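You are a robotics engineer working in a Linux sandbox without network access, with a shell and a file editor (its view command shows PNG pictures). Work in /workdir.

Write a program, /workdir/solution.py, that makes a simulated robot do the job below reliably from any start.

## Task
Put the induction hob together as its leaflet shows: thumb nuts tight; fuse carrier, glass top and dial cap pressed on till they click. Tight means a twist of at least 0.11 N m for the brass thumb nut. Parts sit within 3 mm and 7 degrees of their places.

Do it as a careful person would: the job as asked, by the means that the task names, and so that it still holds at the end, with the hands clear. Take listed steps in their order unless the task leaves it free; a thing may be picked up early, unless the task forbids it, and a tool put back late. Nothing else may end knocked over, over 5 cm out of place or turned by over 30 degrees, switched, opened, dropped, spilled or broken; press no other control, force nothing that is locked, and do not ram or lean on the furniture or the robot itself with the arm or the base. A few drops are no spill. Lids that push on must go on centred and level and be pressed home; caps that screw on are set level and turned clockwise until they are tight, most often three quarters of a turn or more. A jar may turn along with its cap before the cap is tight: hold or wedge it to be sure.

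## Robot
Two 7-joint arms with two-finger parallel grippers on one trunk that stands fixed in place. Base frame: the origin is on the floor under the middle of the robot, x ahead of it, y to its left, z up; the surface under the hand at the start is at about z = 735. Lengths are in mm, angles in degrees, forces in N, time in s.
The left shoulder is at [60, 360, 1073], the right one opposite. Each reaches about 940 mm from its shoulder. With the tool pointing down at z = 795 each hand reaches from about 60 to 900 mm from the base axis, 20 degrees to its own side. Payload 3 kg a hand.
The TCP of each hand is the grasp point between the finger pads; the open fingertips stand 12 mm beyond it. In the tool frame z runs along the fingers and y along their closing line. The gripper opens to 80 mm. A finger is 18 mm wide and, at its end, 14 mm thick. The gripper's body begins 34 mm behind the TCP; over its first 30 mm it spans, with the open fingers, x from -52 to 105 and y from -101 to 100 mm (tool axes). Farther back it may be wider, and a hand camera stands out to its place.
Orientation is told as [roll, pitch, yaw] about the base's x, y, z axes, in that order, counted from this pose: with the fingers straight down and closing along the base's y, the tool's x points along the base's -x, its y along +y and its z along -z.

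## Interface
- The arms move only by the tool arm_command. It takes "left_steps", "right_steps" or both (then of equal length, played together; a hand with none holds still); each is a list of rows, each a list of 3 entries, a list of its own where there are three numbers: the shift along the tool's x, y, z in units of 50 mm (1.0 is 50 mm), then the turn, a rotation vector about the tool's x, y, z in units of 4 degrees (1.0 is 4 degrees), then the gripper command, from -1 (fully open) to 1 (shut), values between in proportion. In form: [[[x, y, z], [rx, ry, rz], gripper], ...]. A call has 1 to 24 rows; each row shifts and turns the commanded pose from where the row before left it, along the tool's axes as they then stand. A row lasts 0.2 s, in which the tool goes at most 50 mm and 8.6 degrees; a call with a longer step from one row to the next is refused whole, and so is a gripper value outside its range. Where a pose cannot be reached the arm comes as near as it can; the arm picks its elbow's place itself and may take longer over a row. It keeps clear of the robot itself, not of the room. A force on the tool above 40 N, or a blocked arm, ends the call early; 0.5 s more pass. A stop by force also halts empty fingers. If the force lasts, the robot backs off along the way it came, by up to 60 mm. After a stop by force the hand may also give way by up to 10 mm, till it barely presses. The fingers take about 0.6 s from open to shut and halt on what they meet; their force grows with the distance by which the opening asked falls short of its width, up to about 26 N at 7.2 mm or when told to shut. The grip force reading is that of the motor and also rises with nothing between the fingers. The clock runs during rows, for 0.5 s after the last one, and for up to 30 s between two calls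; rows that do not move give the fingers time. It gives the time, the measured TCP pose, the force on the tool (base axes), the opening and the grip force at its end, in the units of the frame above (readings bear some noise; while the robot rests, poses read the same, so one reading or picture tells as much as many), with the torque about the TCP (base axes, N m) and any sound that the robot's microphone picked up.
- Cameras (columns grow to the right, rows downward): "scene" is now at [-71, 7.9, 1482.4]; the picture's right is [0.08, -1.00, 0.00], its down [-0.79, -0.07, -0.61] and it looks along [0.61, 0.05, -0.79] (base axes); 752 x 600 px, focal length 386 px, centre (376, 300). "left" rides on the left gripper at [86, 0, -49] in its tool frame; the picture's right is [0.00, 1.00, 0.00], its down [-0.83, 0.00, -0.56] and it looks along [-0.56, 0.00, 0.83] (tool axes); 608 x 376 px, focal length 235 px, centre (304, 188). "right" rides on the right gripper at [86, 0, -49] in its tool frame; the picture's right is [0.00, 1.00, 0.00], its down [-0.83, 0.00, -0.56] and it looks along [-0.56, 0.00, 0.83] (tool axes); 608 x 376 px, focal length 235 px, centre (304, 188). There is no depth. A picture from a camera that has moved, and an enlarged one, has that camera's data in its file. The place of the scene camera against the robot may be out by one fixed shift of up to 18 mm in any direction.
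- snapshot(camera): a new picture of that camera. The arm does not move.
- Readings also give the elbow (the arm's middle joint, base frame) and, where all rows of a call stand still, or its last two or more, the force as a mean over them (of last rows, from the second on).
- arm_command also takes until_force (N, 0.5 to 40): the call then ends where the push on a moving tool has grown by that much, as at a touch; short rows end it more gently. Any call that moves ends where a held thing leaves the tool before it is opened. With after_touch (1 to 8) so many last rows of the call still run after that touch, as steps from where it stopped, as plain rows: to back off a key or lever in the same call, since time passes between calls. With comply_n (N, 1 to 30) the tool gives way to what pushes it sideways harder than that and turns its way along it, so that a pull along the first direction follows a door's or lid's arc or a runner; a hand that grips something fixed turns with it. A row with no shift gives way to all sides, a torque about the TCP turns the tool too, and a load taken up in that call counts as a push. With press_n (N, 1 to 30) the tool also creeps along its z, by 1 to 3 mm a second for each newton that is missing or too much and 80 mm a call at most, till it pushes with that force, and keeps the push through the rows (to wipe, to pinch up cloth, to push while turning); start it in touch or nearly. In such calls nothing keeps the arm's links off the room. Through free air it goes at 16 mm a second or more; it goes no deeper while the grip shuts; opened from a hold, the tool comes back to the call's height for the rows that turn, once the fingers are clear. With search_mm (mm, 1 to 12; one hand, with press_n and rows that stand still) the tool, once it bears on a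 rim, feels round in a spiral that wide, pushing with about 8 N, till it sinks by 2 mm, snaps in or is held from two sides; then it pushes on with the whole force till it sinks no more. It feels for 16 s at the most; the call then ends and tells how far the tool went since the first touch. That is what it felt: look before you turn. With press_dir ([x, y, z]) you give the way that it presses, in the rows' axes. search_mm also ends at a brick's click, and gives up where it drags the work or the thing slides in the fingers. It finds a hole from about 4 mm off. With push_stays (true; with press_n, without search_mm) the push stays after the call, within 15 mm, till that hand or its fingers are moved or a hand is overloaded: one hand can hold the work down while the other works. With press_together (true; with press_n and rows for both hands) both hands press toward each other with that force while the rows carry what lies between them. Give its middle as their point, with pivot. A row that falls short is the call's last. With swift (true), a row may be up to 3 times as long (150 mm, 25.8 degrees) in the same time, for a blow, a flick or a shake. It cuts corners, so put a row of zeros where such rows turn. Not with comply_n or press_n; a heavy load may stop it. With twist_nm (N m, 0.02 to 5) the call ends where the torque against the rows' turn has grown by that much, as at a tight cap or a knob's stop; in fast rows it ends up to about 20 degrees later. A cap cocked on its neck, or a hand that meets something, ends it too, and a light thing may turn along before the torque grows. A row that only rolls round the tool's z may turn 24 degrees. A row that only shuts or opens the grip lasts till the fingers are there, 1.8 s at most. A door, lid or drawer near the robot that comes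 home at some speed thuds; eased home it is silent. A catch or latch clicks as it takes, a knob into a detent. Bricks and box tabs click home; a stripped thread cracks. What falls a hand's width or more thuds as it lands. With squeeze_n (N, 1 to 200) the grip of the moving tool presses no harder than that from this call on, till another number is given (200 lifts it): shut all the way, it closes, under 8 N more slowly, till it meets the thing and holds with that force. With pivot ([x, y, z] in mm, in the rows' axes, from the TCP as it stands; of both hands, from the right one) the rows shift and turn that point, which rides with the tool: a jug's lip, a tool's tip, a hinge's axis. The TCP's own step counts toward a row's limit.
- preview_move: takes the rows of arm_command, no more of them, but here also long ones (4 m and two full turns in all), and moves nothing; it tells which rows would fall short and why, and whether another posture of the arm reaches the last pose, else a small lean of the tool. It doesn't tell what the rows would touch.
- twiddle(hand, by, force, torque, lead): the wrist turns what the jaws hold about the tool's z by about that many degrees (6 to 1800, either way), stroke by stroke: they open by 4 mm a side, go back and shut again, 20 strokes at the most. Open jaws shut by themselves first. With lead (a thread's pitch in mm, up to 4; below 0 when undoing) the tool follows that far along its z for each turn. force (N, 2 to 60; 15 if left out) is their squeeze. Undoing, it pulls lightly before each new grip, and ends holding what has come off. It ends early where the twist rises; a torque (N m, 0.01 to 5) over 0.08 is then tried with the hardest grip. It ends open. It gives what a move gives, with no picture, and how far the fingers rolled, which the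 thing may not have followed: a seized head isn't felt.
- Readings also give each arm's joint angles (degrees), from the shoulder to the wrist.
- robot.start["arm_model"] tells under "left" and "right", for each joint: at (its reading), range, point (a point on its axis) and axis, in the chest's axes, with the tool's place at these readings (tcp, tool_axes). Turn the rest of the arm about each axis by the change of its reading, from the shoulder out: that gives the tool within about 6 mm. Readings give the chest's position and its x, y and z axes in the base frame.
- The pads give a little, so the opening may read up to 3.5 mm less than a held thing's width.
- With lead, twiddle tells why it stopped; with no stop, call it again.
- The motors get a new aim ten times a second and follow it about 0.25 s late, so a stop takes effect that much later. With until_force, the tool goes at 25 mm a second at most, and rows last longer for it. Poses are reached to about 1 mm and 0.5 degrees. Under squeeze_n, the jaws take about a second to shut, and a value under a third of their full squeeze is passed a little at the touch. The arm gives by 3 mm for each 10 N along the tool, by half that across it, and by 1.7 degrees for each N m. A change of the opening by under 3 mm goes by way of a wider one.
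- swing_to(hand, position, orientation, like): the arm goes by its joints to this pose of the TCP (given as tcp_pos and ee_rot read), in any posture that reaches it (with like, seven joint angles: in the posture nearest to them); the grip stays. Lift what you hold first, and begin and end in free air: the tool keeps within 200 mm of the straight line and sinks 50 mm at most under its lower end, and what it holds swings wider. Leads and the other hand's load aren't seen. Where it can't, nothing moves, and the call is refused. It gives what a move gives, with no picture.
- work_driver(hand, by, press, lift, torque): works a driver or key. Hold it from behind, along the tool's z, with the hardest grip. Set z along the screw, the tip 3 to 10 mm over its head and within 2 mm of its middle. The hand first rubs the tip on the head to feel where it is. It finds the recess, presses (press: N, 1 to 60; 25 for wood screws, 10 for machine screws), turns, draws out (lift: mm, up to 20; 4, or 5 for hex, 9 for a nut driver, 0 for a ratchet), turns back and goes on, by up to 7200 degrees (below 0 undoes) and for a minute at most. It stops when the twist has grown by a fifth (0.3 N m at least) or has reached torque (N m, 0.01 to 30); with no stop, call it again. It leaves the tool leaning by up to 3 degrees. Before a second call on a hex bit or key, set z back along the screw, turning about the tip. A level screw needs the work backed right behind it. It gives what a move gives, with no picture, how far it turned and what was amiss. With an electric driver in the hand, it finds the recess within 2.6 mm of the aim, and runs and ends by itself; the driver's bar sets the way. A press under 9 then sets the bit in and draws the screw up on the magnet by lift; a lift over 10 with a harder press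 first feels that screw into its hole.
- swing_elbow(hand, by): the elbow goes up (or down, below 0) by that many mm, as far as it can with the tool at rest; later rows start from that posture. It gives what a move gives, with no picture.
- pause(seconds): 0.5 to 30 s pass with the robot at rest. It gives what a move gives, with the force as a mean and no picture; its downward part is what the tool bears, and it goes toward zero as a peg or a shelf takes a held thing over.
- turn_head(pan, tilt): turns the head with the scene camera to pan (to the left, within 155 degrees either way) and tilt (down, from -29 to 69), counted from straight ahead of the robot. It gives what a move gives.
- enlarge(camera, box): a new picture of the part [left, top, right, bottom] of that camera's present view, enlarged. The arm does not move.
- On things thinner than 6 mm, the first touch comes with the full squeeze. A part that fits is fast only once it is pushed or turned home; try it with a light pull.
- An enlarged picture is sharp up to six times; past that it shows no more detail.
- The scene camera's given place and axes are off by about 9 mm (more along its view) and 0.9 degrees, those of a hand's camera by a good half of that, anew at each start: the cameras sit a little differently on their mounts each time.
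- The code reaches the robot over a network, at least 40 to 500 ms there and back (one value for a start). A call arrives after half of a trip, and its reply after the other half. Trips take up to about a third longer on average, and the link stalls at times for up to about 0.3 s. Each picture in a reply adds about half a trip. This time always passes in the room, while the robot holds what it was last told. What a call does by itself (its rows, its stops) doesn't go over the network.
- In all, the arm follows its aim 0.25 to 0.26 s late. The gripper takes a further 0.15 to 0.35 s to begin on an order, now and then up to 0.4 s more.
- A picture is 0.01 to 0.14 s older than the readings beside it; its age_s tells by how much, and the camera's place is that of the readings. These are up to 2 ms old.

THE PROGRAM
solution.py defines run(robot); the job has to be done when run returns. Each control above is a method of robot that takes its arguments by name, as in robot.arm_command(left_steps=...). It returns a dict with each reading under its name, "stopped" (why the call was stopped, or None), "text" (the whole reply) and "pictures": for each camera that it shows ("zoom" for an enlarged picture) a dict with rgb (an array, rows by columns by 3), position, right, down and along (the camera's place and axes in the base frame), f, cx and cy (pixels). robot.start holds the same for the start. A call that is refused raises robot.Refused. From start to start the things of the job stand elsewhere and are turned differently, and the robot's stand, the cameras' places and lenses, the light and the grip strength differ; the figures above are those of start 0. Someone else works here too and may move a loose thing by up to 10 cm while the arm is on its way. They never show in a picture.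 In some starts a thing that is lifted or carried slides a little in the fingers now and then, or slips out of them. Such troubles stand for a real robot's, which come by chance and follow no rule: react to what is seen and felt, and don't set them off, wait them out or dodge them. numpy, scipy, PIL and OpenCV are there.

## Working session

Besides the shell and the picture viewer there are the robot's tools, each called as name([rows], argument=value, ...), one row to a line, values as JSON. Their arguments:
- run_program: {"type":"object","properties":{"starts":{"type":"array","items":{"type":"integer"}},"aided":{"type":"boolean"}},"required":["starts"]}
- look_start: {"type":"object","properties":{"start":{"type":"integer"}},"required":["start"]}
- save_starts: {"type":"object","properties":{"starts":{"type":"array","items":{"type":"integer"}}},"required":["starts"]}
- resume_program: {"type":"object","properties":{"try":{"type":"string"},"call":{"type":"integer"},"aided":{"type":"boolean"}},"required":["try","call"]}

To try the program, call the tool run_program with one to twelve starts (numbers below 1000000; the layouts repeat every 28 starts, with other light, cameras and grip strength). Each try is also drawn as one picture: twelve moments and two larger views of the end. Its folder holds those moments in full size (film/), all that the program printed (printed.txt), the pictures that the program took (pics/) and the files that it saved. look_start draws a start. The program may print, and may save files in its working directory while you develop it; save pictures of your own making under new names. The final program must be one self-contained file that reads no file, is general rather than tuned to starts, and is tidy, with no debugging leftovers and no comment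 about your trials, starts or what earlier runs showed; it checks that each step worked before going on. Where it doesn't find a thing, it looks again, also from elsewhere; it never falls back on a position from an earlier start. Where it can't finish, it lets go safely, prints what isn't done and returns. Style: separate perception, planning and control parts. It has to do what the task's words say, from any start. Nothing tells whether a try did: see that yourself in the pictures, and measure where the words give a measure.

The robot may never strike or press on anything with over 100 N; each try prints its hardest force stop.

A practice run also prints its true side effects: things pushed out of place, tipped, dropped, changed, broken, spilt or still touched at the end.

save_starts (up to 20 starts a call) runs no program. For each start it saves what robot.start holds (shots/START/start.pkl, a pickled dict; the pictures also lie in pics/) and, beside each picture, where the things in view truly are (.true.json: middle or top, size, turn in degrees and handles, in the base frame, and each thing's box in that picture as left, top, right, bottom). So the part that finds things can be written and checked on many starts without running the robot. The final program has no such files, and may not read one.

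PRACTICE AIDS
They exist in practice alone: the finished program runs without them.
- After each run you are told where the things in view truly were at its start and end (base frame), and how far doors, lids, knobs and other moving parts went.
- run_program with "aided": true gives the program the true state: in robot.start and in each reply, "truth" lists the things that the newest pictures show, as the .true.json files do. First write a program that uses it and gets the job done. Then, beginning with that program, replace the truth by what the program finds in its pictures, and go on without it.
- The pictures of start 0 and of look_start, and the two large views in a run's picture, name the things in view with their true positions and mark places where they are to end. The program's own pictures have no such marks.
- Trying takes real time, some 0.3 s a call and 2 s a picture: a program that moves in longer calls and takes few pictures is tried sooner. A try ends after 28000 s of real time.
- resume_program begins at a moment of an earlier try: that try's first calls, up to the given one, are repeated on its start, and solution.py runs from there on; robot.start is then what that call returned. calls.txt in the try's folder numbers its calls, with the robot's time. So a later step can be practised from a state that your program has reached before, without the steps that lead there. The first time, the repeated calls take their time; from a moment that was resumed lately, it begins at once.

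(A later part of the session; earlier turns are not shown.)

```bash
cd /workdir; cat src/m_handle.py
```

```text
# ======================================================================================
# Control: taking, carrying and seating a part
# ======================================================================================

class Handler:
    """Moves things with one hand. Each method begins from whatever state an earlier try has left."""

    def __init__(self, crew, finder):
        self.crew, self.scene, self.finder = crew, crew.scene, finder

    def holder(self, body):
        return next((hand for hand in self.crew.hands if hand.load is body), None)

    def fetch(self, body, goals, lean=90):
        """Gets a thing into a hand that can set it down at one of the goals, if need be by way of a free place."""
        crew, holds = self.crew, holds_of(self.crew.reaches, body.kind, lean)
        for _ in range(8):
            hand = self.holder(body)
            carry = hand and hand.grip.lean < lean + 8 and plan_carry([(hand.reach, hand.grip)], None, goals, crew.relief())
            if carry:
                return hand, carry.goal
            if not hand and fallen(body.kind, body.pose):
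                self.set_upright(body)
                continue
            if not hand:
                self.make_room(body)
            if hand or not self.take(body, lambda: plan_carry(holds, body.pose, goals, crew.relief(body))):
                next_holds = onward(holds, goals, crew.relief(body))
                if not next_holds:
                    break
                self.put_aside(body, next_holds)
        raise NoWay(f"no grip on the {body.kind} leads to its place")

    def put_aside(self, body, next_holds=None, later=None):
        """Sets a thing down at a free place from where one of the next holds can take it; later is the relief to go by."""
        crew, hand, kind = self.crew, self.holder(body), body.kind
        next_holds = holds_of(crew.reaches, kind, 10)[:40] if next_holds is None else next_holds

        def plan(holds, then, attitude=np.eye(3)):
            relief = crew.relief(body)
            return plan_staging(kind, holds, None if hand else body.pose, relief, later or relief, then, attitude)

        def plan_from_hand():
            holds, lying = [(hand.reach, hand.grip)], attitude_of(unit(nearest_up(kind, body.pose)))
            return (plan(holds, next_holds) or plan(holds, holds) or plan(holds, holds, lying)
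                    or plan(holds, holds, TOOL_DOWN @ hand.hold[:3, :3]))

        def plan_from_rest():
            holds, easy = holds_of(crew.reaches, kind), holds_of(crew.reaches, kind, 19)[:40]
            carry = plan(holds, next_holds) or plan(holds, easy)
            if carry is None and body.pose[2, 3] > self.scene.table.z + 25:
                return plan(holds_with(crew.reaches, turning_grips(kind, (0, 0, 1), (0, 0, 1))), easy)
            return carry

        carry = plan_from_hand() if hand else self.take(body, plan_from_rest)
        if carry is None:
            raise NoWay(f"there is no free place for the {kind}")
        self.set_down(self.holder(body), carry.goal)

    def make_room(self, body):
        """Moves the loose parts that keep the hands from a thing out of the way."""
        crew, scene = self.crew, self.scene

        def free(gone):
            if fallen(body.kind, body.pose):
                return plan_righting(crew.reaches, body, crew.relief(body, *gone)) is not None
            return can_take(holds_of(crew.reaches, body.kind), body.pose, crew.relief(body, *gone))

        near = [other for other in scene.loose() if other is not body and distance(other.pose, body.pose) < 330]
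        if free([]) or not free(near):
            return
        for other in sorted(near, key=lambda item: -distance(item.pose, body.pose)):
            fewer = [item for item in near if item is not other]
            near = fewer if free(fewer) else near
        for other in near:
            self.put_aside(other, later=Relief(scene.table, [*scene.bodies, Body("base", body.pose)]))

    def set_upright(self, body):
        """Turns a part that has fallen over nearer to upright."""
        if SYMMETRY.get(body.kind) == 0 and body.pose[2, 2] < -0.95:
            reach = min(self.crew.reaches, key=lambda arm: arm.span(body.centre))
            body.pose = body.pose @ flat_pose(0, 0, 0, yaw_of(body.pose) - bearing(body.centre - reach.shoulder))
        self.make_room(body)
        carry = self.take(body, lambda: plan_righting(self.crew.reaches, body, self.crew.relief(body)))
        if carry is None:
            raise Trouble(f"the {body.kind} has fallen over and can't be set upright")
        self.set_down(self.holder(body), carry.goal)

    def take(self, body, plan):
        """Looks at a thing from just above, grips it and lifts it a little.

        Plan gives the carry for its present pose. That carry is the result; None if there is none.
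        """
        crew = self.crew
        for _ in range(4):
            carry = plan()
            if carry is None:
                return None
            hand, planned = crew.use(carry.reach), body.pose
            hand.asked = taking(carry.reach, carry.grip, planned, crew.relief(body))[1]
            hand.travel(raised(planned @ carry.grip.entry, 70), crew.relief())
            self.finder.confirm(body, hand.pictures(body.cloud))
            taken = taking(carry.reach, carry.grip, body.pose, crew.relief(body))
            if taken and distance(planned, body.pose) < 15 and angle_between(planned, body.pose) < 12:
                self.grasp(hand, body, carry.grip, taken[1])
                return carry
        raise Trouble(f"the {body.kind} can't be gripped")

    def grasp(self, hand, body, grip, opening):
        goal = body.pose @ grip.entry
        clear = max(8.0, body.cloud[:, 2].max() - apply(goal, (0, 0, 12))[2] + 3)
        way = unit(UP - goal[2, 1] * goal[:3, 1])
        hand.asked = opening
        hand.move(shifted(goal, (clear + 6) * way))
        hand.move(shifted(goal, clear * way))
        met = hand.feel(goal, 3, 6) or (distance(hand.tool, goal) > 1.2 and hand.feel(goal, 3, 6))
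        if met and distance(hand.tool, goal) > 2.5:
            hand.fail(goal, f"met something beside the {body.kind}")
        hand.jaws(0)
        if not hand.spans(grip.handle.width):
            hand.jaws(opening)
            raise Lost(body)
        off_centre = pose_of(apply(inverse(hand.tool), goal[:3, 3]) * (1, 0, 1))
        hand.load, hand.grip, hand.hold = body, grip, off_centre @ inverse(grip.tool)
        self.scene.parents.pop(body, None)
        hand.move(raised(hand.tool, 14), step=4)
        self.see_load(hand)

    def see_load(self, hand, pictures=None):
        """Finds how the load sits in the fingers, where it may have slid."""
        body, scene = hand.load, self.scene
        pictures = pictures or hand.pictures(apply(hand.tool @ hand.hold, body.shape.hull), 3)
        tool = pictures[0].screens[0].pose
        scene.move(body, tool @ hand.hold)
        firm, loose = (Belief(spread, tool[:3, :3]) for spread in ((1, 0.5, 1, 0.4, 1, 1), (2, 0.5, 2, 1, 3, 1)))
        borne, pose = scene.trial(body, body.pose, pictures, firm, (2, 1, 0.5, 0.3))
        best = borne
        for slide in slides():
            if best > min(0.93, body.borne - 0.05):
                break
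            other = scene.trial(body, tool @ slide @ hand.hold, pictures, loose, (2.5, 1, 0.5, 0.3))
            score = other[0] - 0.03 - 0.005 * angle_between(other[1], body.pose)
            if score > best:
                best, (borne, pose) = score, other
        hand.sees_load = borne > 0.42
        if not hand.sees_load:
            return
        scene.move(body, pose)
        hand.hold, body.borne = inverse(tool) @ pose, max(borne, 0.7)
        if distance(inverse(hand.hold), hand.grip.tool) > 3 or angle_between(inverse(hand.hold), hand.grip.tool) > 6:
            hand.grip = Grip(inverse(hand.hold), hand.grip.handle)

    def bring(self, hand, pose):
        body = hand.load
        hand.travel(pose @ inverse(hand.hold), self.crew.relief(), apply(hand.hold, body.shape.cloud[::5]), body.kind == "base")

    def let_go(self, hand, height=60):
        body, grip = hand.load, hand.grip
        self.scene.move(body, hand.tool @ hand.hold)
        hand.load = None
        hand.jaws(grip.opening(2.5, False))
        hand.rise(22, 6)
        hand.rise(height - 22)

    def set_down(self, hand, goal):
        """Carries the load to a flat place."""
        body = hand.load
        self.bring(hand, raised(goal, 24))
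        self.see_load(hand)
        tool = goal @ inverse(hand.hold)
        hand.descend(raised(tool, 4 if hand.sees_load else 14), 1.0)
        hand.feel(raised(tool, -6), 1, 5 if body.kind == "base" else 3)
        self.let_go(hand)
        self.scene.settle(body, apply(goal, body.shape.hull)[:, 2].min())
        self.finder.confirm(body, hand.pictures(body.cloud))

    def seat(self, body, seat):
        """Carries a part over its seat, lines it up by sight and lowers it; gives the hand, which still holds it."""
        scene, parent = self.scene, self.scene.first(seat.parent)
        hand, goal = self.fetch(body, seat.poses(parent.pose), seat.lean)
        self.bring(hand, raised(goal, seat.entry + 22))
        for height in (22, 7):
            hand.descend(raised(goal, seat.entry + height) @ inverse(hand.hold), 2.0)
            goal = self.line_up(hand, seat, goal)
        for miss in misses():
            hand.descend(shifted(goal, miss + (seat.entry + 1.5) * UP) @ inverse(hand.hold))
            if self.lower(hand, seat, goal):
                scene.parents[body] = parent
                return hand
            hand.rise(seat.entry + 7 - hand.height_over(goal), 4)
            goal = self.line_up(hand, seat, goal)
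        hand.rise(25, 10)
        self.put_aside(body)
        raise Trouble(f"the {body.kind} does not go into its seat")

    def line_up(self, hand, seat, goal):
        """Sees the load and its seat in the same pictures, and gives the pose that it is to have."""
        body, grip = hand.load, hand.grip
        pictures = hand.pictures(np.vstack([apply(pose, body.shape.hull) for pose in (hand.tool @ hand.hold, goal)]), 12)
        self.see_load(hand, pictures)
        self.see_parent(seat, pictures)
        goal = seat.nearest(self.scene.first(seat.parent).pose, body.pose)
        if hand.grip is not grip and not setting(hand.reach, hand.grip, [goal], self.crew.relief()):
            raise Trouble(f"the {body.kind} has slid in the fingers")
        return goal

    def see_parent(self, seat, pictures):
        parent = self.scene.first(seat.parent)
        carrier = parent if parent.kind == "glass" else self.scene.first("base")
        self.finder.follow(carrier, pictures)
        if parent is not carrier and not self.scene.refit(parent, pictures, SEATED, (1.5, 0.7, 0.4)):
            raise Lost(parent)

    def lower(self, hand, seat, goal):
        """Lowers the load into its seat, and feels for the way in if it meets the rim; whether it has gone in."""
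        body, link = hand.load, self.crew.link
        for low, step, force in ((seat.entry - 3.5, 0.8, 4), (2.5, 2, 6), (-3, 1, 5)):
            if hand.height_over(goal) > low and hand.feel(raised(hand.tool, low - hand.height_over(goal)), step, force):
                break
        if hand.height_over(goal) > seat.entry - 2.5 and not link.clicked():
            hand.push(8, search_mm=3)
            if not link.clicked():
                goal = self.line_up(hand, seat, goal)
                height, aside = hand.height_over(goal), np.linalg.norm((goal - body.pose)[:2, 3])
                if height > seat.entry - 2 or (hand.sees_load and aside > (3.5 if height < 2.5 else 1.8)):
                    return False
        if seat.fastening == "click" and not link.clicked():
            hand.push(22)
        elif not seat.fastening and hand.height_over(goal) > hand.grip.handle.short + 1.5:
            hand.push(8)
        return True

    def come_to_nut(self, body, seat, grip):
        """Shuts a hand on a nut that is already on its stud; gives that hand."""
        crew, parent = self.crew, self.scene.first(seat.parent)
        carry = plan_carry(holds_of(crew.reaches, body.kind, 0), None, seat.poses(parent.pose), crew.relief(body))
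        if carry is None:
            raise NoWay(f"the {body.kind} can't be reached on its stud")
        hand = crew.use(carry.reach)
        hand.asked = grip.opening(4)
        hand.travel(raised(carry.goal @ grip.tool, 30), crew.relief())
        self.see_parent(seat, hand.pictures(body.cloud, 12))
        home = raised(seat.nearest(parent.pose, carry.goal) @ grip.tool, grip.handle.short)
        hand.move(raised(home, 16))
        hand.feel(home, 3, 6)
        hand.jaws(0)
        if not hand.spans(grip.handle.width):
            hand.jaws(grip.opening(4))
            raise Lost(body)
        return hand

    def tighten(self, body, seat, hand=None):
        """Screws a nut that sits on its stud down till it is tight; gives the hand that did it."""
        crew, parent, grip = self.crew, self.scene.first(seat.parent), grips_of(body.kind)[0]
        hand = hand or self.come_to_nut(body, seat, grip)
        home = raised(seat.nearest(parent.pose, hand.tool @ inverse(grip.tool)) @ grip.tool, grip.handle.short)
        over, hand.load = raised(home, hand.tool[2, 3] - home[2, 3]), None
        if distance(hand.tool, over) > 1.2 or angle_between(hand.tool, over) > 2 or distance(over, home) > 6:
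            hand.jaws(grip.opening(4))
            hand.move(over, step=4)
            hand.descend(home)
        hand.asked, tight = grip.opening(4), False
        for spell in range(5):
            stop = crew.link.call("twiddle", hand=hand.side, by=900, force=30, torque=1.3 * TIGHT, lead=0.25)["stopped"] or ""
            hand.move(raised(hand.tool, home[2, 3] - hand.tool[2, 3]), step=4)
            tight = bool(stop or spell > 1) and self.resists(hand, grip)
            if tight or "nothing" in stop:
                break
        hand.rise(22, 6)
        hand.rise(23)
        self.scene.move(body, seat.nearest(parent.pose, body.pose))
        if not tight:
            raise Trouble(f"the {body.kind} does not come tight")
        return hand

    @staticmethod
    def resists(hand, grip):
        """Takes the nut that stands between the open fingers and turns it slowly; whether that needs the twist asked for."""
        hand.play([hand.row(rotvec=np.radians((0, 0, -12)))] * 2)
        hand.jaws(0)
        held = hand.spans(grip.handle.width)
        stopped = hand.play([hand.row(rotvec=np.radians((0, 0, 2.5)))] * 12, twist_nm=1.1 * TIGHT)["stopped"]
        hand.jaws(grip.opening(4))
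        return held and bool(stopped)

    def error(self, body, seat, hand=None):
        """How far a part is from its seat, in mm and degrees, as that hand sees it or else as it looks from elsewhere."""
        scene, parent = self.scene, self.scene.first(seat.parent)
        released = inverse(parent.pose) @ body.pose
        scene.move(body, seat.nearest(parent.pose, body.pose))
        views = (self.crew.view(body.centre, 130 + body.shape.radius, facing=facing) for facing in (0, 90, -90))
        for viewer in filter(None, itertools.chain([hand], views)):
            pictures = viewer.pictures(body.cloud, 12)
            self.see_parent(seat, pictures)
            starts = [parent.pose @ released, raised(body.pose, seat.entry)]
            if scene.refit(body, pictures, Belief((0.7, 0.7, 4, 3, 3, 3)), least=0.5, starts=starts):
                right = seat.nearest(parent.pose, body.pose)
                return distance(right, body.pose), angle_between(right, body.pose)
        raise Lost(body)

    def press(self, body, force, hand=None):
        """Presses on the middle of a thing's handle with shut fingers; gives the hand that did it."""
        crew = self.crew
        found = plan_press(crew.reaches, body, crew.relief(), hand and hand.tool)
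        if found is None:
            raise Trouble(f"the {body.kind} can't be pressed")
        hand, tool = crew.use(found[0]), found[1]
        hand.asked = 0.0
        hand.travel(raised(tool, 30), crew.relief())
        hand.move(raised(tool, 6))
        if hand.feel(raised(tool, -8), 1, 4):
            hand.push(force)
        hand.rise(45)
        hand.jaws(60)
        return hand
```

```bash
cd /workdir; cat src/h_plan.py src/g_relief.py
```

```text
@dataclass(eq=False)
class Grip:
    """A tool pose in the frame of the thing that it holds.

    A thin thing may be met askew: the fingers turn it into line as they shut.
    """
    tool: np.ndarray
    handle: Handle
    skew: float = 0.0
    cost: float = 0.0

    @property
    def lean(self):
        return round(180 - tilt_of(self.tool))

    @property
    def entry(self):
        """The tool's pose before the fingers shut."""
        middle = pose_of((self.handle.x, self.handle.y, 0))
        return middle @ flat_pose(0, 0, 0, self.skew) @ inverse(middle) @ self.tool

    def opening(self, margin, skewed=True):
        skew = np.radians(abs(self.skew) * skewed)
        return min(80.0, self.handle.width / np.cos(skew) + 28 * np.tan(skew) + 2 * margin)


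PAD = np.array([(x, 0, z) for x in spaced(-9, 9, 1) for z in spaced(-6, 12.2, 1)])


@functools.lru_cache(maxsize=None)
def grips_of(kind):
    """All grips on a thing's handles, with the tool leaning about its closing line; the best first."""
    found = []
    for rank, handle in enumerate(HANDLES[kind]):
        bearings = range(0, 360, 30) if handle.closing is None else (handle.closing, handle.closing + 180)
        skews = (0, 22, -22, 44, -44) if handle.width < 5 and kind != "base" else (0,)
        for closing, lean, skew in itertools.product(bearings, (0, 10, -10, 19, -19, 28, -28, 38, 47), skews):
            rotation = turn("z", closing - 90) @ turn("y", lean) @ TOOL_DOWN
            pad = PAD @ rotation.T
            height = handle.tips - pad[:, 2].min() + 0.5
            middle = pad[pad[:, 2] + height < handle.top].mean(0)
            cost = 0.25 * rank + abs(lean) / (30 if handle.closing is not None else 18) + abs(skew) / 15
            grip = Grip(pose_of((handle.x - middle[0], handle.y - middle[1], height), rotation), handle, skew, cost)
            if SHAPES[kind].gap(apply(grip.entry, hand_points(round(grip.opening(2))))).min() > 0:
                found.append(grip)
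    return sorted(found, key=lambda grip: grip.cost)


def holds_with(reaches, grips):
    return [(reach, grip) for grip in grips for reach in reaches]


def holds_of(reaches, kind, lean=90):
    """Each arm with each grip on a thing's handles, the best grips first."""
    return holds_with(reaches, [grip for grip in grips_of(kind) if grip.lean <= lean])


def taking(reach, grip, pose, relief):
    """The cost of taking a thing, and the opening to come with; None where it is not possible."""
    for margin, cost in ((6, 0), (3, 0.4)):
        found = stance(reach, pose @ grip.entry, grip.opening(margin), relief)
        if found:
            return found.cost + cost + 2 * abs(found.tool[2, 1]), grip.opening(margin)
    return None


def setting(reach, grip, goals, relief):
    """The cost of setting a thing down at the easiest of the goals, and that goal; None where it is not possible."""
    options = []
    for goal in goals:
        found = stance(reach, raised(goal, grip.handle.short) @ grip.tool, grip.opening(2, False), relief)
        if found:
            middle, eye = apply(goal, (grip.handle.x, grip.handle.y, grip.handle.tips)), apply(found.tool, CAMERA_IN_TOOL[:3, 3])
            blind = relief.headroom(np.linspace(middle, eye + 20 * UP, 60)[5:], 1) < 0
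            options += [(found.cost + 0.8 * blind, goal)] * (grip.lean < 20 or not blind)
    return min(options, key=lambda option: option[0], default=None)


def can_take(holds, pose, relief):
    return any(taking(reach, grip, pose, relief) for reach, grip in holds)


@dataclass
class Carry:
    """One hand takes a thing with one grip and sets it down at a goal."""
    reach: Reach
    grip: Grip
    goal: np.ndarray
    cost: float


def plan_carry(holds, pose, goals, relief, later=None):
    """The cheapest carry from a pose (None for a thing in hand) to one of the goals; later is the relief there."""
    best = None
    for reach, grip in holds:
        if best and grip.cost + 0.4 > best.cost:
            break
        taken = (0.0,) if pose is None else taking(reach, grip, pose, relief)
        there = taken and setting(reach, grip, goals, later or relief)
        if there and (best is None or grip.cost + taken[0] + there[0] < best.cost):
            best = Carry(reach, grip, there[1], grip.cost + taken[0] + there[0])
    return best


def onward(holds, goals, relief):
    """The best of the holds with which a thing can be set down at one of the goals."""
    return list(itertools.islice((hold for hold in holds if setting(*hold, goals, relief)), 30))


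def slides():
    """Ways in which a load may have slid and turned between the pads, the likeliest first."""
    ways = ((0, 2.5, 0), (0, 5.5, 0), (3, 0, 0), (3, 3.5, 0), (0, -3, 0), (0, 8.5, 0), (3, 7, 0), (6, 2, 0),
            (0, 1, 10), (0, 5, 10), (0, 2, 22), (0, 6, 22))
    return [pose_of((sign * x, 0, z), turn("y", sign * tilt)) for x, z, tilt in ways for sign in (1, -1)[:1 + bool(x or tilt)]]


def misses():
    """Offsets with which to try a seat, should the part not go in where it was seen."""
    return [0 * UP] * 2 + [heading(angle) for angle in range(45, 360, 90)]


def plan_press(reaches, body, relief, present=None):
    """An arm and a pose at which its shut fingers touch the top of a thing; None if there is none."""
    handle = HANDLES[body.kind][0]
    point, options = apply(body.pose, (handle.x, handle.y, handle.top)), []
    for reach, roll, lean in itertools.product(reaches, range(0, 360, 30), (0, 12, 24)):
        outward = bearing(point - reach.shoulder)
        rotation = turn("z", outward) @ turn("y", -lean) @ turn("z", yaw_of(body.pose) + roll - outward) @ TOOL_DOWN
        tips = np.array(list(itertools.product((-9, 9), (-14, 14), (12.2,)))) @ rotation.T
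        tool = pose_of(point - tips[tips[:, 2] < tips[:, 2].min() + 1].mean(0), rotation)
        found = stance(reach, raised(tool, 3 + body.shape.radius * np.radians(tilt_of(body.pose))), 0, relief)
        if found:
            away = 0 if present is None else distance(tool, present) / 200 + angle_between(tool, present) / 200
            options.append((found.cost + lean / 10 + away, reach, tool))
    return min(options, key=lambda option: option[0])[1:] if options else None


def free_poses(hull, relief, yaws, price, apart=35):
    """Poses on the table at which a hull has room, in the order of their price and their room."""
    table = relief.table
    spots = table.grid(12, 20)
    clear = cv2.distanceTransform(np.uint8(relief.tenths <= 0), cv2.DIST_L2, 5)
    hull = hull[ConvexHull(hull[:, :2]).vertices] * (1, 1, 0)
    rim = np.linspace(hull, np.roll(hull, 1, 0), 1 + 48 // len(hull), endpoint=False).reshape(-1, 3)
    foot = np.vstack([rim, 0.8 * rim, 0.6 * rim, 0.35 * rim[::2], 0 * rim[:1]])
    rooms = []
    for yaw in yaws:
        points = spots[:, None] + foot @ turn("z", yaw).T
        cells = np.clip(np.round(apply(relief.to_cells, points)[..., :2]).astype(int), 0, np.subtract(clear.shape, 1))
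        rooms.append(np.minimum(clear[cells[..., 0], cells[..., 1]], 2 * table.inset(points)).min(1))
    rooms = np.array(rooms)
    costs = np.where(rooms > 8, 30 / np.maximum(rooms, 1) + price(spots), np.inf)
    given = [[] for _ in yaws]
    for row, column in zip(*np.unravel_index(np.argsort(costs, axis=None), costs.shape)):
        if costs[row, column] == np.inf:
            return
        if all(np.linalg.norm(spots[column] - other) > apart for other in given[row]):
            given[row].append(spots[column])
            yield flat_pose(*spots[column], yaws[row])


def spans_of(reaches, spots):
    return np.array([np.linalg.norm((spots - reach.shoulder)[:, :2], axis=1) for reach in reaches])


def plan_staging(kind, holds, pose, relief, later, onward, attitude=np.eye(3)):
    """A carry to a free place on the table from where one of the onward holds can take the thing."""
    if pose is not None:
        holds = list(itertools.islice((hold for hold in holds if taking(*hold, pose, relief)), 10))

    def price(spots):
        spans = [spans_of({reach for reach, _ in group}, spots).min(0) for group in (holds, onward)]
        return sum(np.maximum(np.abs(span - 560) - 140, 0) / 60 for span in spans) + 40 / later.table.inset(spots).clip(1)

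    lying, carries = pose_of((0, 0, -(SHAPES[kind].hull @ attitude[2]).min()), attitude), []
    yaws = range(0, 360, 90 if SYMMETRY.get(kind) == 0 and attitude[2, 2] == 1 else 30)
    places = free_poses(apply(lying, SHAPES[kind].hull), later, yaws, price) if holds and onward else ()
    for count, place in enumerate(itertools.islice(places, 400)):
        goal = place @ lying
        carry = plan_carry(holds, pose, [goal], relief, later)
        after = carry and plan_carry(onward, goal, [goal], later)
        if after:
            carries.append((carry.cost + after.cost + count / 60, carry))
        if len(carries) > 7:
            break
    return min(carries, key=lambda item: item[0], default=(0, None))[1]


@functools.lru_cache(maxsize=None)
def clamping_faces(kind, axis):
    """Where the pads can bear when they close along one of a part's axes.

    Gives a frame with its y along that axis, a grid across it, and for each pair of faces their two heights
    and a map: 1 where both bear, and far below 0 where something stands in the way.
    """
    shape, frame, pairs = SHAPES[kind], np.roll(np.eye(3), axis - 1, 0), []
    grid = np.stack(np.meshgrid(*(np.arange(v.min() - 28, v.max() + 28, 0.5) for v in (shape.hull @ frame).T[::2]), indexing="ij"), -1)

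    def gap(height):
        return shape.gap(np.insert(grid, 1, height, -1) @ frame.T)

    for low, high in {(round(c[:, axis].min(), 1), round(c[:, axis].max(), 1)) for c in (shape.hull, shape.bulk[0].corners)}:
        if high - low < 74:
            in_way = np.min([gap(y) for y in (low - 2, low - 8, high + 2, high + 8)], 0) < 1.5
            pairs.append((low, high, (np.maximum(gap(low + 0.25), gap(high - 0.25)) < 0) - 1000 * in_way))
    return frame, grid, pairs


@functools.lru_cache(maxsize=None)
def turning_grips(kind, before, after):
    """Grips on a part that keep the hand off the table whichever of two of its directions points up."""
    shape, ups, found = SHAPES[kind], np.array([before, after]), []
    for axis in np.flatnonzero(np.abs(ups).max(0) < 0.15):
        frame, grid, pairs = clamping_faces(kind, axis)
        spots = grid[32:-32:3, 32:-32:3].reshape(-1, 2)
        for (low, high, face), side, angle in itertools.product(pairs, (0, 180), range(0, 360, 5)):
            rotation, hand = frame @ turn("y", angle) @ turn("z", side), hand_points(round(high - low + 6))
            places = np.insert(spots, 1, (low + high) / 2, 1) @ frame.T
            sunk = (hand @ rotation.T @ ups.T - 0.04 * np.abs(hand[:, :1])).min(0) - (shape.hull @ ups.T).min(0)
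            clear = np.all(places @ ups.T + sunk > 1.2, 1) & np.all(ups @ rotation[:, 2] < -0.4)
            cells = np.round((spots[clear, None] + (PAD @ rotation.T @ frame)[:, ::2] - grid[0, 0]) / 0.5).astype(int)
            shares = face[cells[..., 0], cells[..., 1]].sum(1) / np.clip((face > 0).sum() / 4, 1, 250)
            if shares.max(initial=0) > 0.25:
                best = (np.minimum(shares, 1) - np.linalg.norm(places[clear] - shape.centre, axis=1) / 100).argmax()
                tool, cost = pose_of(places[clear][best], rotation), 0.5 / min(shares[best], 1) + 2 + (ups @ rotation[:, 2]).sum()
                if shares[best] > 0.2 and shape.gap(apply(tool, hand)).min() > 1:
                    found.append(Grip(tool, Handle(0, 0, shape.centre[2], shape.high[2], high - low), 0, cost))
    return sorted(found, key=lambda grip: grip.cost)


@functools.lru_cache(maxsize=None)
def turnings(kind, before, goes):
    """The first goes that set a tipped part upright within so many: the grips for each, and the attitude to let go in.

    The part may be let go while it still leans, if it then falls the right way.
    """
    found = []
    for after in resting_ups(kind):
        angle = np.degrees(np.arccos(np.clip(np.dot(unit(before), unit(after)), -1, 1)))
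        if 20 < angle < 125 and (after[2] > 0.75 or (goes > 1 and turnings(kind, after, goes - 1))):
            axis = unit(np.cross(after, before))
            for share in (0, 0.3, 0.5, 0.7):
                short = share * min(steadiness(kind, after, np.cross(unit(after), axis)), angle)
                up = from_rotvec(np.radians(short) * axis) @ unit(after)
                grips = turning_grips(kind, before, tuple(up.round(3)))
                found += [(grips[0].cost + short / 40 + share, grips, attitude_of(up))] if grips else []
    return [option[1:] for option in sorted(found, key=lambda option: option[0])]


def plan_righting(reaches, body, relief):
    """A carry that turns a tipped part nearer to upright, or else brings it to where that can be done."""
    up, holds = nearest_up(body.kind, body.pose), functools.partial(holds_with, reaches)
    options = next(filter(None, (turnings(body.kind, up, goes) for goes in (1, 2, 3))), [])
    plans = [(holds(grips), holds(grips), attitude) for grips, attitude in options]
    plans += [(holds(turning_grips(body.kind, up, up)), holds(grips), attitude_of(unit(up))) for grips, _ in options[:2]]
    return next(filter(None, (plan_staging(body.kind, now, body.pose, relief, relief, then, attitude)
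                              for now, then, attitude in plans)), None)


def plan_stand(reaches, base, glass, relief):
    """A free place to which both hands can carry the base, and where glass and cap can be put on: (cost, pose or None).

    It costs much more if the base must not land even a little astray.
    """
    seats = {seat.kind: seat for seat in LEAFLET}
    caps, bare = holds_of(reaches, "cap", 0)[:8], Relief(relief.table, [body for body in relief.bodies if body.kind != "glass"])
    corners = np.array([(1, 1, 0), (1, -1, 0), (-1, 1, 0), (-1, -1, 0)]) * SHAPES["glass"].high
    yaws, plans = yaw_of(glass) + np.array([0, -15, 15, -30, 30, -45, 45, -65, 65, -90, 90]), []

    def stretch(spots, yaw):
        """How far an arm has to reach for the hands to hold two opposite corners."""
        left, right = np.stack([spans_of(reaches, spots + corner) for corner in corners @ turn("z", yaw).T], 1)
        return np.maximum(left, right[::-1]).min(0)

    def price(spots):
        spans, stretches = spans_of(reaches, spots), np.array([stretch(spots, yaw) for yaw in yaws])
        return (np.maximum(spans - 600, 0).sum(0) / 60 + np.maximum(420 - spans, 0).sum(0) / 40
                + np.linalg.norm((spots - glass[:3, 3])[:, :2], axis=1) / 300
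                + np.where(stretches < 885, np.maximum(stretches - 820, 0) / 15, np.inf))

    coarse, fine = (free_poses(SHAPES["glass"].hull, relief, yaws, price, apart) for apart in (35, 10))
    for count, goal in enumerate(itertools.chain(itertools.islice(coarse, 60), itertools.islice(fine, 300))):
        on_top = goal @ seats["glass"].pose
        first = plan_cradles(reaches, "base", [base, goal], relief)
        second = first and plan_cradles(reaches, "glass", [glass, on_top], bare)
        if second and plan_carry(caps, None, seats["cap"].poses(on_top), relief):
            astray = plan_cradles(reaches, "glass", [glass, *(on_top @ flat_pose(off, off, 0, off) for off in (3, -3))], bare)
            cost = first[0] + (astray[0] if astray else second[0] + 8)
            plans.append((cost + min(count, 20) / 40 + abs(wrap(yaw_of(goal) - yaw_of(glass))) / 60, goal))
        if any(cost < 9 for cost, _ in plans) and (len(plans) > 5 or count > 20):
            break
    return min(plans, key=lambda plan: plan[0], default=(np.inf, None))


def glass_on_rest(rest, shift, relief):
    """The pose of the glass when it is set down that far along its rest; one end may come to lie on the base."""
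    half, bars = SHAPES["glass"].high, SHAPES["rest"].high
    corners = np.array([(1, 1, 0), (1, -1, 0), (-1, -1, 0), (-1, 1, 0)]) * (half - 1)
    rim = np.linspace(corners, np.roll(corners, 1, 0), 200).reshape(-1, 3)
    hinge = rest @ pose_of((-np.sign(shift) * bars[0], 0, bars[2]))
    for tilt in np.arange(0, 6, 0.2):
        pose = hinge @ pose_of(rotation=turn("y", -np.sign(shift) * tilt)) @ inverse(hinge) @ rest @ pose_of((shift, 0, bars[2]))
        if relief.headroom(apply(pose, rim), 0) > -0.8:
            return pose
    return None


def plan_view(reach, point, far, relief, present, facing=None, slant=0.0, lowest=0.0):
    """A stance from which the hand's camera, about that far away, has the point in the middle of its view."""
    outward, options = bearing(point - reach.shoulder), []
    for back, roll, lean in itertools.product((0, 14, 28, 42), range(0, 360, 30), (14, 24, 34)):
        sight = turn("z", outward) @ turn("y", -back)
        rotation = sight @ turn("z", roll) @ turn("y", lean) @ TOOL_DOWN
        tool = pose_of(point + far * sight[:, 2] - rotation @ CAMERA_IN_TOOL[:3, 3], rotation)
        turned = abs(wrap(roll - facing)) / 25 if facing is not None else angle_between(tool, present) / 150
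        options.append((abs(back - slant) / 12 + (34 - lean) / 40 + turned, raised(tool, max(0.0, lowest - tool[2, 3]))))
    best = None
    for cost, tool in sorted(options, key=lambda option: option[0]):
        if best and cost > best.cost:
            break
        eye = apply(tool, CAMERA_IN_TOOL[:3, 3])
        if relief.headroom(apply(tool, hand_points(80)), 14) < 25:
            continue
        found = stance(reach, tool, 80, relief)
        if found and found.posture.slack > 6:
            found.cost += cost + 3 * any(b.hides(point[None], eye)[0] for b in relief.bodies if b.shape.radius > 150)
            best = found if best is None or found.cost < best.cost else best
    return best


def plan_route(reach, start, joints, goal, points, relief, level=False):
    """Up, round the shoulder and down again, as low as the points that ride with the tool allow.

    Gives the poses, the posture over the goal, and whether the arm can follow the poses between.
    """
    floors = [relief.headroom(apply(pose, points), 14) for pose in (start, goal)]
    if distance(start, goal) < 60 and angle_between(start, goal) < 20 and min(floors) > 8:
        return [goal], reach.solve(goal), True
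    for height in np.arange(min(start[2, 3], goal[2, 3]), relief.table.z + 460, 12):
        first, last = (raised(pose, max(0.0, height - pose[2, 3])) for pose in (start, goal))
        posture = reach.solve(last) if min(relief.headroom(apply(p, points), 14) for p in (first, last)) > 14 else None
        if posture is None:
            continue
        arc = reach.arc(first, joints, last, posture.joints, level)
        if all(relief.headroom(apply(pose, points), 14) > 14 for pose in arc):
            postures = [(pose, reach.solve(pose)) for pose in arc[::2]]
            if all(relief.headroom(arm_points(*pair), 14) > 0 for pair in postures if pair[1]):
                return [first, *arc, goal], posture, all(pair[1] for pair in postures)
    return None


class Relief:
    """A height map of the table and all that stands on it, with copies grown by the safety margins.

    What lies round the table is not known: the hands stay high there, and never pass its far edge.
    Cover is the height up to which things not yet seen may stand on it.
    """
    MARGINS = (1, 3, 6, 14)
    OVERHANG = 160

    def __init__(self, table, bodies, cover=0.0):
        self.table, self.bodies = table, list(bodies)
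        half = table.half + self.OVERHANG + 20
        self.to_cells = pose_of((*half, 0)) @ inverse(table.pose)
        self.tenths = np.full(np.int32(2 * half), 20000, np.int16)
        self._fill(table.outline(200, far=-5), table.z + max(cover, 110))
        self._fill(table.outline(self.OVERHANG, far=-5), table.z + cover)
        for top, points in sorted((prism for body in bodies for prism in self._prisms(body)), key=lambda p: p[0]):
            self._fill(points, top)
        self._grown = {0: self.tenths}

    @staticmethod
    def _prisms(body):
        for solid in body.shape.bulk:
            corners = apply(body.pose, solid.corners)
            if np.ptp(corners[:, 2]) < 60 or solid.round:
                yield corners[:, 2].max(), corners
            else:
                points = apply(body.pose, np.vstack([solid.corners, solid.edges(2.0)[0]]))
                for z in np.arange(corners[:, 2].min(), corners[:, 2].max(), 4):
                    yield z + 4, points[np.abs(points[:, 2] - z - 2) < 3.5]

    def _fill(self, points, top):
        fill(self.tenths, apply(self.to_cells, points)[:, 1::-1], round(10 * (top - self.table.z)))

    def height(self, points, margin):
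        if margin not in self._grown:
            kernel = cv2.getStructuringElement(cv2.MORPH_ELLIPSE if margin < 8 else cv2.MORPH_RECT, (2 * margin + 1,) * 2)
            self._grown[margin] = cv2.dilate(self.tenths, kernel)
        cells = np.clip(np.round(apply(self.to_cells, points)[..., :2]).astype(int), 0, np.subtract(self.tenths.shape, 1))
        return self.table.z + self._grown[margin][cells[..., 0], cells[..., 1]] / 10

    def headroom(self, points, margin):
        return float((points[:, 2] - self.height(points, margin)).min())

    def room(self, points, below=0.5):
        """The widest margin that the points keep to all sides; 0 where they would touch."""
        kept = 0
        for margin in self.MARGINS:
            if self.headroom(points, margin) < below:
                break
            kept = margin
        return kept


def arm_points(tool, posture, rolled=0):
    """Points under the wrist and the forearm, which bulges along the wrist's axis; the wrist may be rolled round the tool."""
    wrist = apply(tool @ flat_pose(0, 0, 0, rolled) @ inverse(tool), posture.wrist)
    flange, bulge = apply(tool, (0, 0, -150)), 80 * unit(np.cross(tool[:3, 2], wrist - tool[:3, 3]))
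    forearm = np.linspace(wrist, posture.elbow, 6)
    centres = np.vstack([flange, apply(tool, (0, 0, -207)), forearm, forearm[:2] + bulge, forearm[:2] - bulge])
    ball = np.array([heading(a) * np.cos(dip) - np.sin(dip) * UP for a in range(0, 360, 30) for dip in (0, 0.8)] + [-UP])
    return (centres[:, None] + 62 * ball).reshape(-1, 3)


@dataclass
class Stance:
    """A hand at a pose that it reaches without touching anything, and what that costs in risk."""
    tool: np.ndarray
    posture: Posture
    cost: float


def stance(reach, tool, opening, relief):
    """Judges a pose of a hand, for which the arm may pick a somewhat other posture; None where it is not possible."""
    span = reach.span(tool[:3, 3])
    near = min(span + 85, reach.span(apply(tool, (0, 0, -207))))
    if near < 288 or span > 915 or any(distance(tool, bar) < 50 and angle_between(tool, bar) < 25 for bar in reach.barred):
        return None
    room = relief.room(apply(tool, hand_points(round(opening))))
    posture = reach.solve(tool) if room else None
    if posture is None or posture.slack < 2:
        return None
    rolls, least = ((-22, 22), -22) if posture.joints[5] > 8 else ((-60, -30, 30, 60), 0)
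    planned, *others = (relief.headroom(arm_points(tool, posture, rolled), 14) for rolled in (0, *rolls))
    if planned < 0 or min(others) < least:
        return None
    return Stance(tool, posture, posture.strain + 2.0 / room + max(0.0, 340 - near) / 30 + max(0.0, 15 - min(others)) / 25)


def arms_apart(one, other):
    lines = [np.vstack([np.linspace(s.tool[:3, 3], s.posture.wrist, 4), np.linspace(s.posture.wrist, s.posture.elbow, 6)])
             for s in (one, other)]
    return np.linalg.norm(lines[0][:, None] - lines[1], axis=-1).min() > 190


CRADLE_OPENING = 50
RIMS = {"glass": 31.0, "base": 44.0}


def cradle(half, corner, rotation, height):
    """The tool's pose, in a box's frame, at which its open pads straddle a corner down to that height."""
    pads = sorted((np.array(list(itertools.product((-9, 9), (side * CRADLE_OPENING / 2,), (-6.2, 11.8)))) @ rotation.T
                   for side in (1, -1)), key=lambda pad: -corner[0] * pad[:, 0].mean())
    x, y = (corner[k] * (half[k] - (corner[k] * pads[k][:, k]).min()) for k in (0, 1))
    tips = [pads[k][(corner[k] * pads[k][:, k] + 0.01 * pads[k][:, 2]).argmin(), 2] for k in (0, 1)]
    return pose_of((x, y, height - np.mean(tips)), rotation)


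def plan_cradles(reaches, kind, poses, relief):
    """The cheapest two grips, at opposite corners, that hold the glass or the base at all the poses: (cost, grips) or None."""
    half, rim = SHAPES[kind].high, RIMS[kind]

    def options(reach, corner):
        corners = [apply(pose, np.multiply(corner + (0,), half)) for pose in poses]
        farthest = int(np.argmax([reach.span(point) for point in corners]))
        if reach.span(corners[farthest]) > 895:
            return None
        outward = bearing(corners[farthest] - reach.shoulder) - yaw_of(poses[farthest])
        inward = bearing(corner) + 180
        found = []
        ways = (outward, outward + wrap(inward - outward) / 2)
        for depth, camera, lean, towards in itertools.product((20, 11.5), (0, 180), (0, 9, 18, 27), ways):
            cost = lean / 25 + camera / 120 + (20 - depth) / 10
            if any(option[0] < cost + 0.4 for option in found):
                continue
            off = np.radians(towards - inward)
            if (lean == 0 and towards != outward) or lean * abs(np.sin(off)) > 15 or lean * np.cos(off) < -7:
                continue
            leaning = turn("z", towards) @ turn("y", -lean) @ turn("z", -towards)
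            grip = cradle(half, corner, leaning @ turn("z", inward + camera) @ TOOL_DOWN, rim - depth)
            stances = []
            for pose in poses:
                wide = stance(reach, shifted(pose @ grip, -6 * pose[:3, :3] @ heading(inward)), CRADLE_OPENING, relief)
                tight = wide and reach.solve(pose @ grip)
                if not tight or tight.slack < 4:
                    break
                stances.append(replace(wide, cost=wide.cost + max(0.0, tight.strain - wide.posture.strain)))
            else:
                if np.ptp([s.posture.joints[6] for s in stances]) < 170:
                    found.append((max(s.cost for s in stances) + cost, grip, stances))
        return min(found, key=lambda option: option[0], default=None)

    plans = []
    for corner in itertools.product((1, -1), repeat=2):
        left = options(reaches[0], corner)
        right = left and options(reaches[1], (-corner[0], -corner[1]))
        if right and all(map(arms_apart, left[2], right[2])):
            plans.append((left[0] + right[0], (left[1], right[1])))
    return min(plans, key=lambda plan: plan[0], default=None)
```

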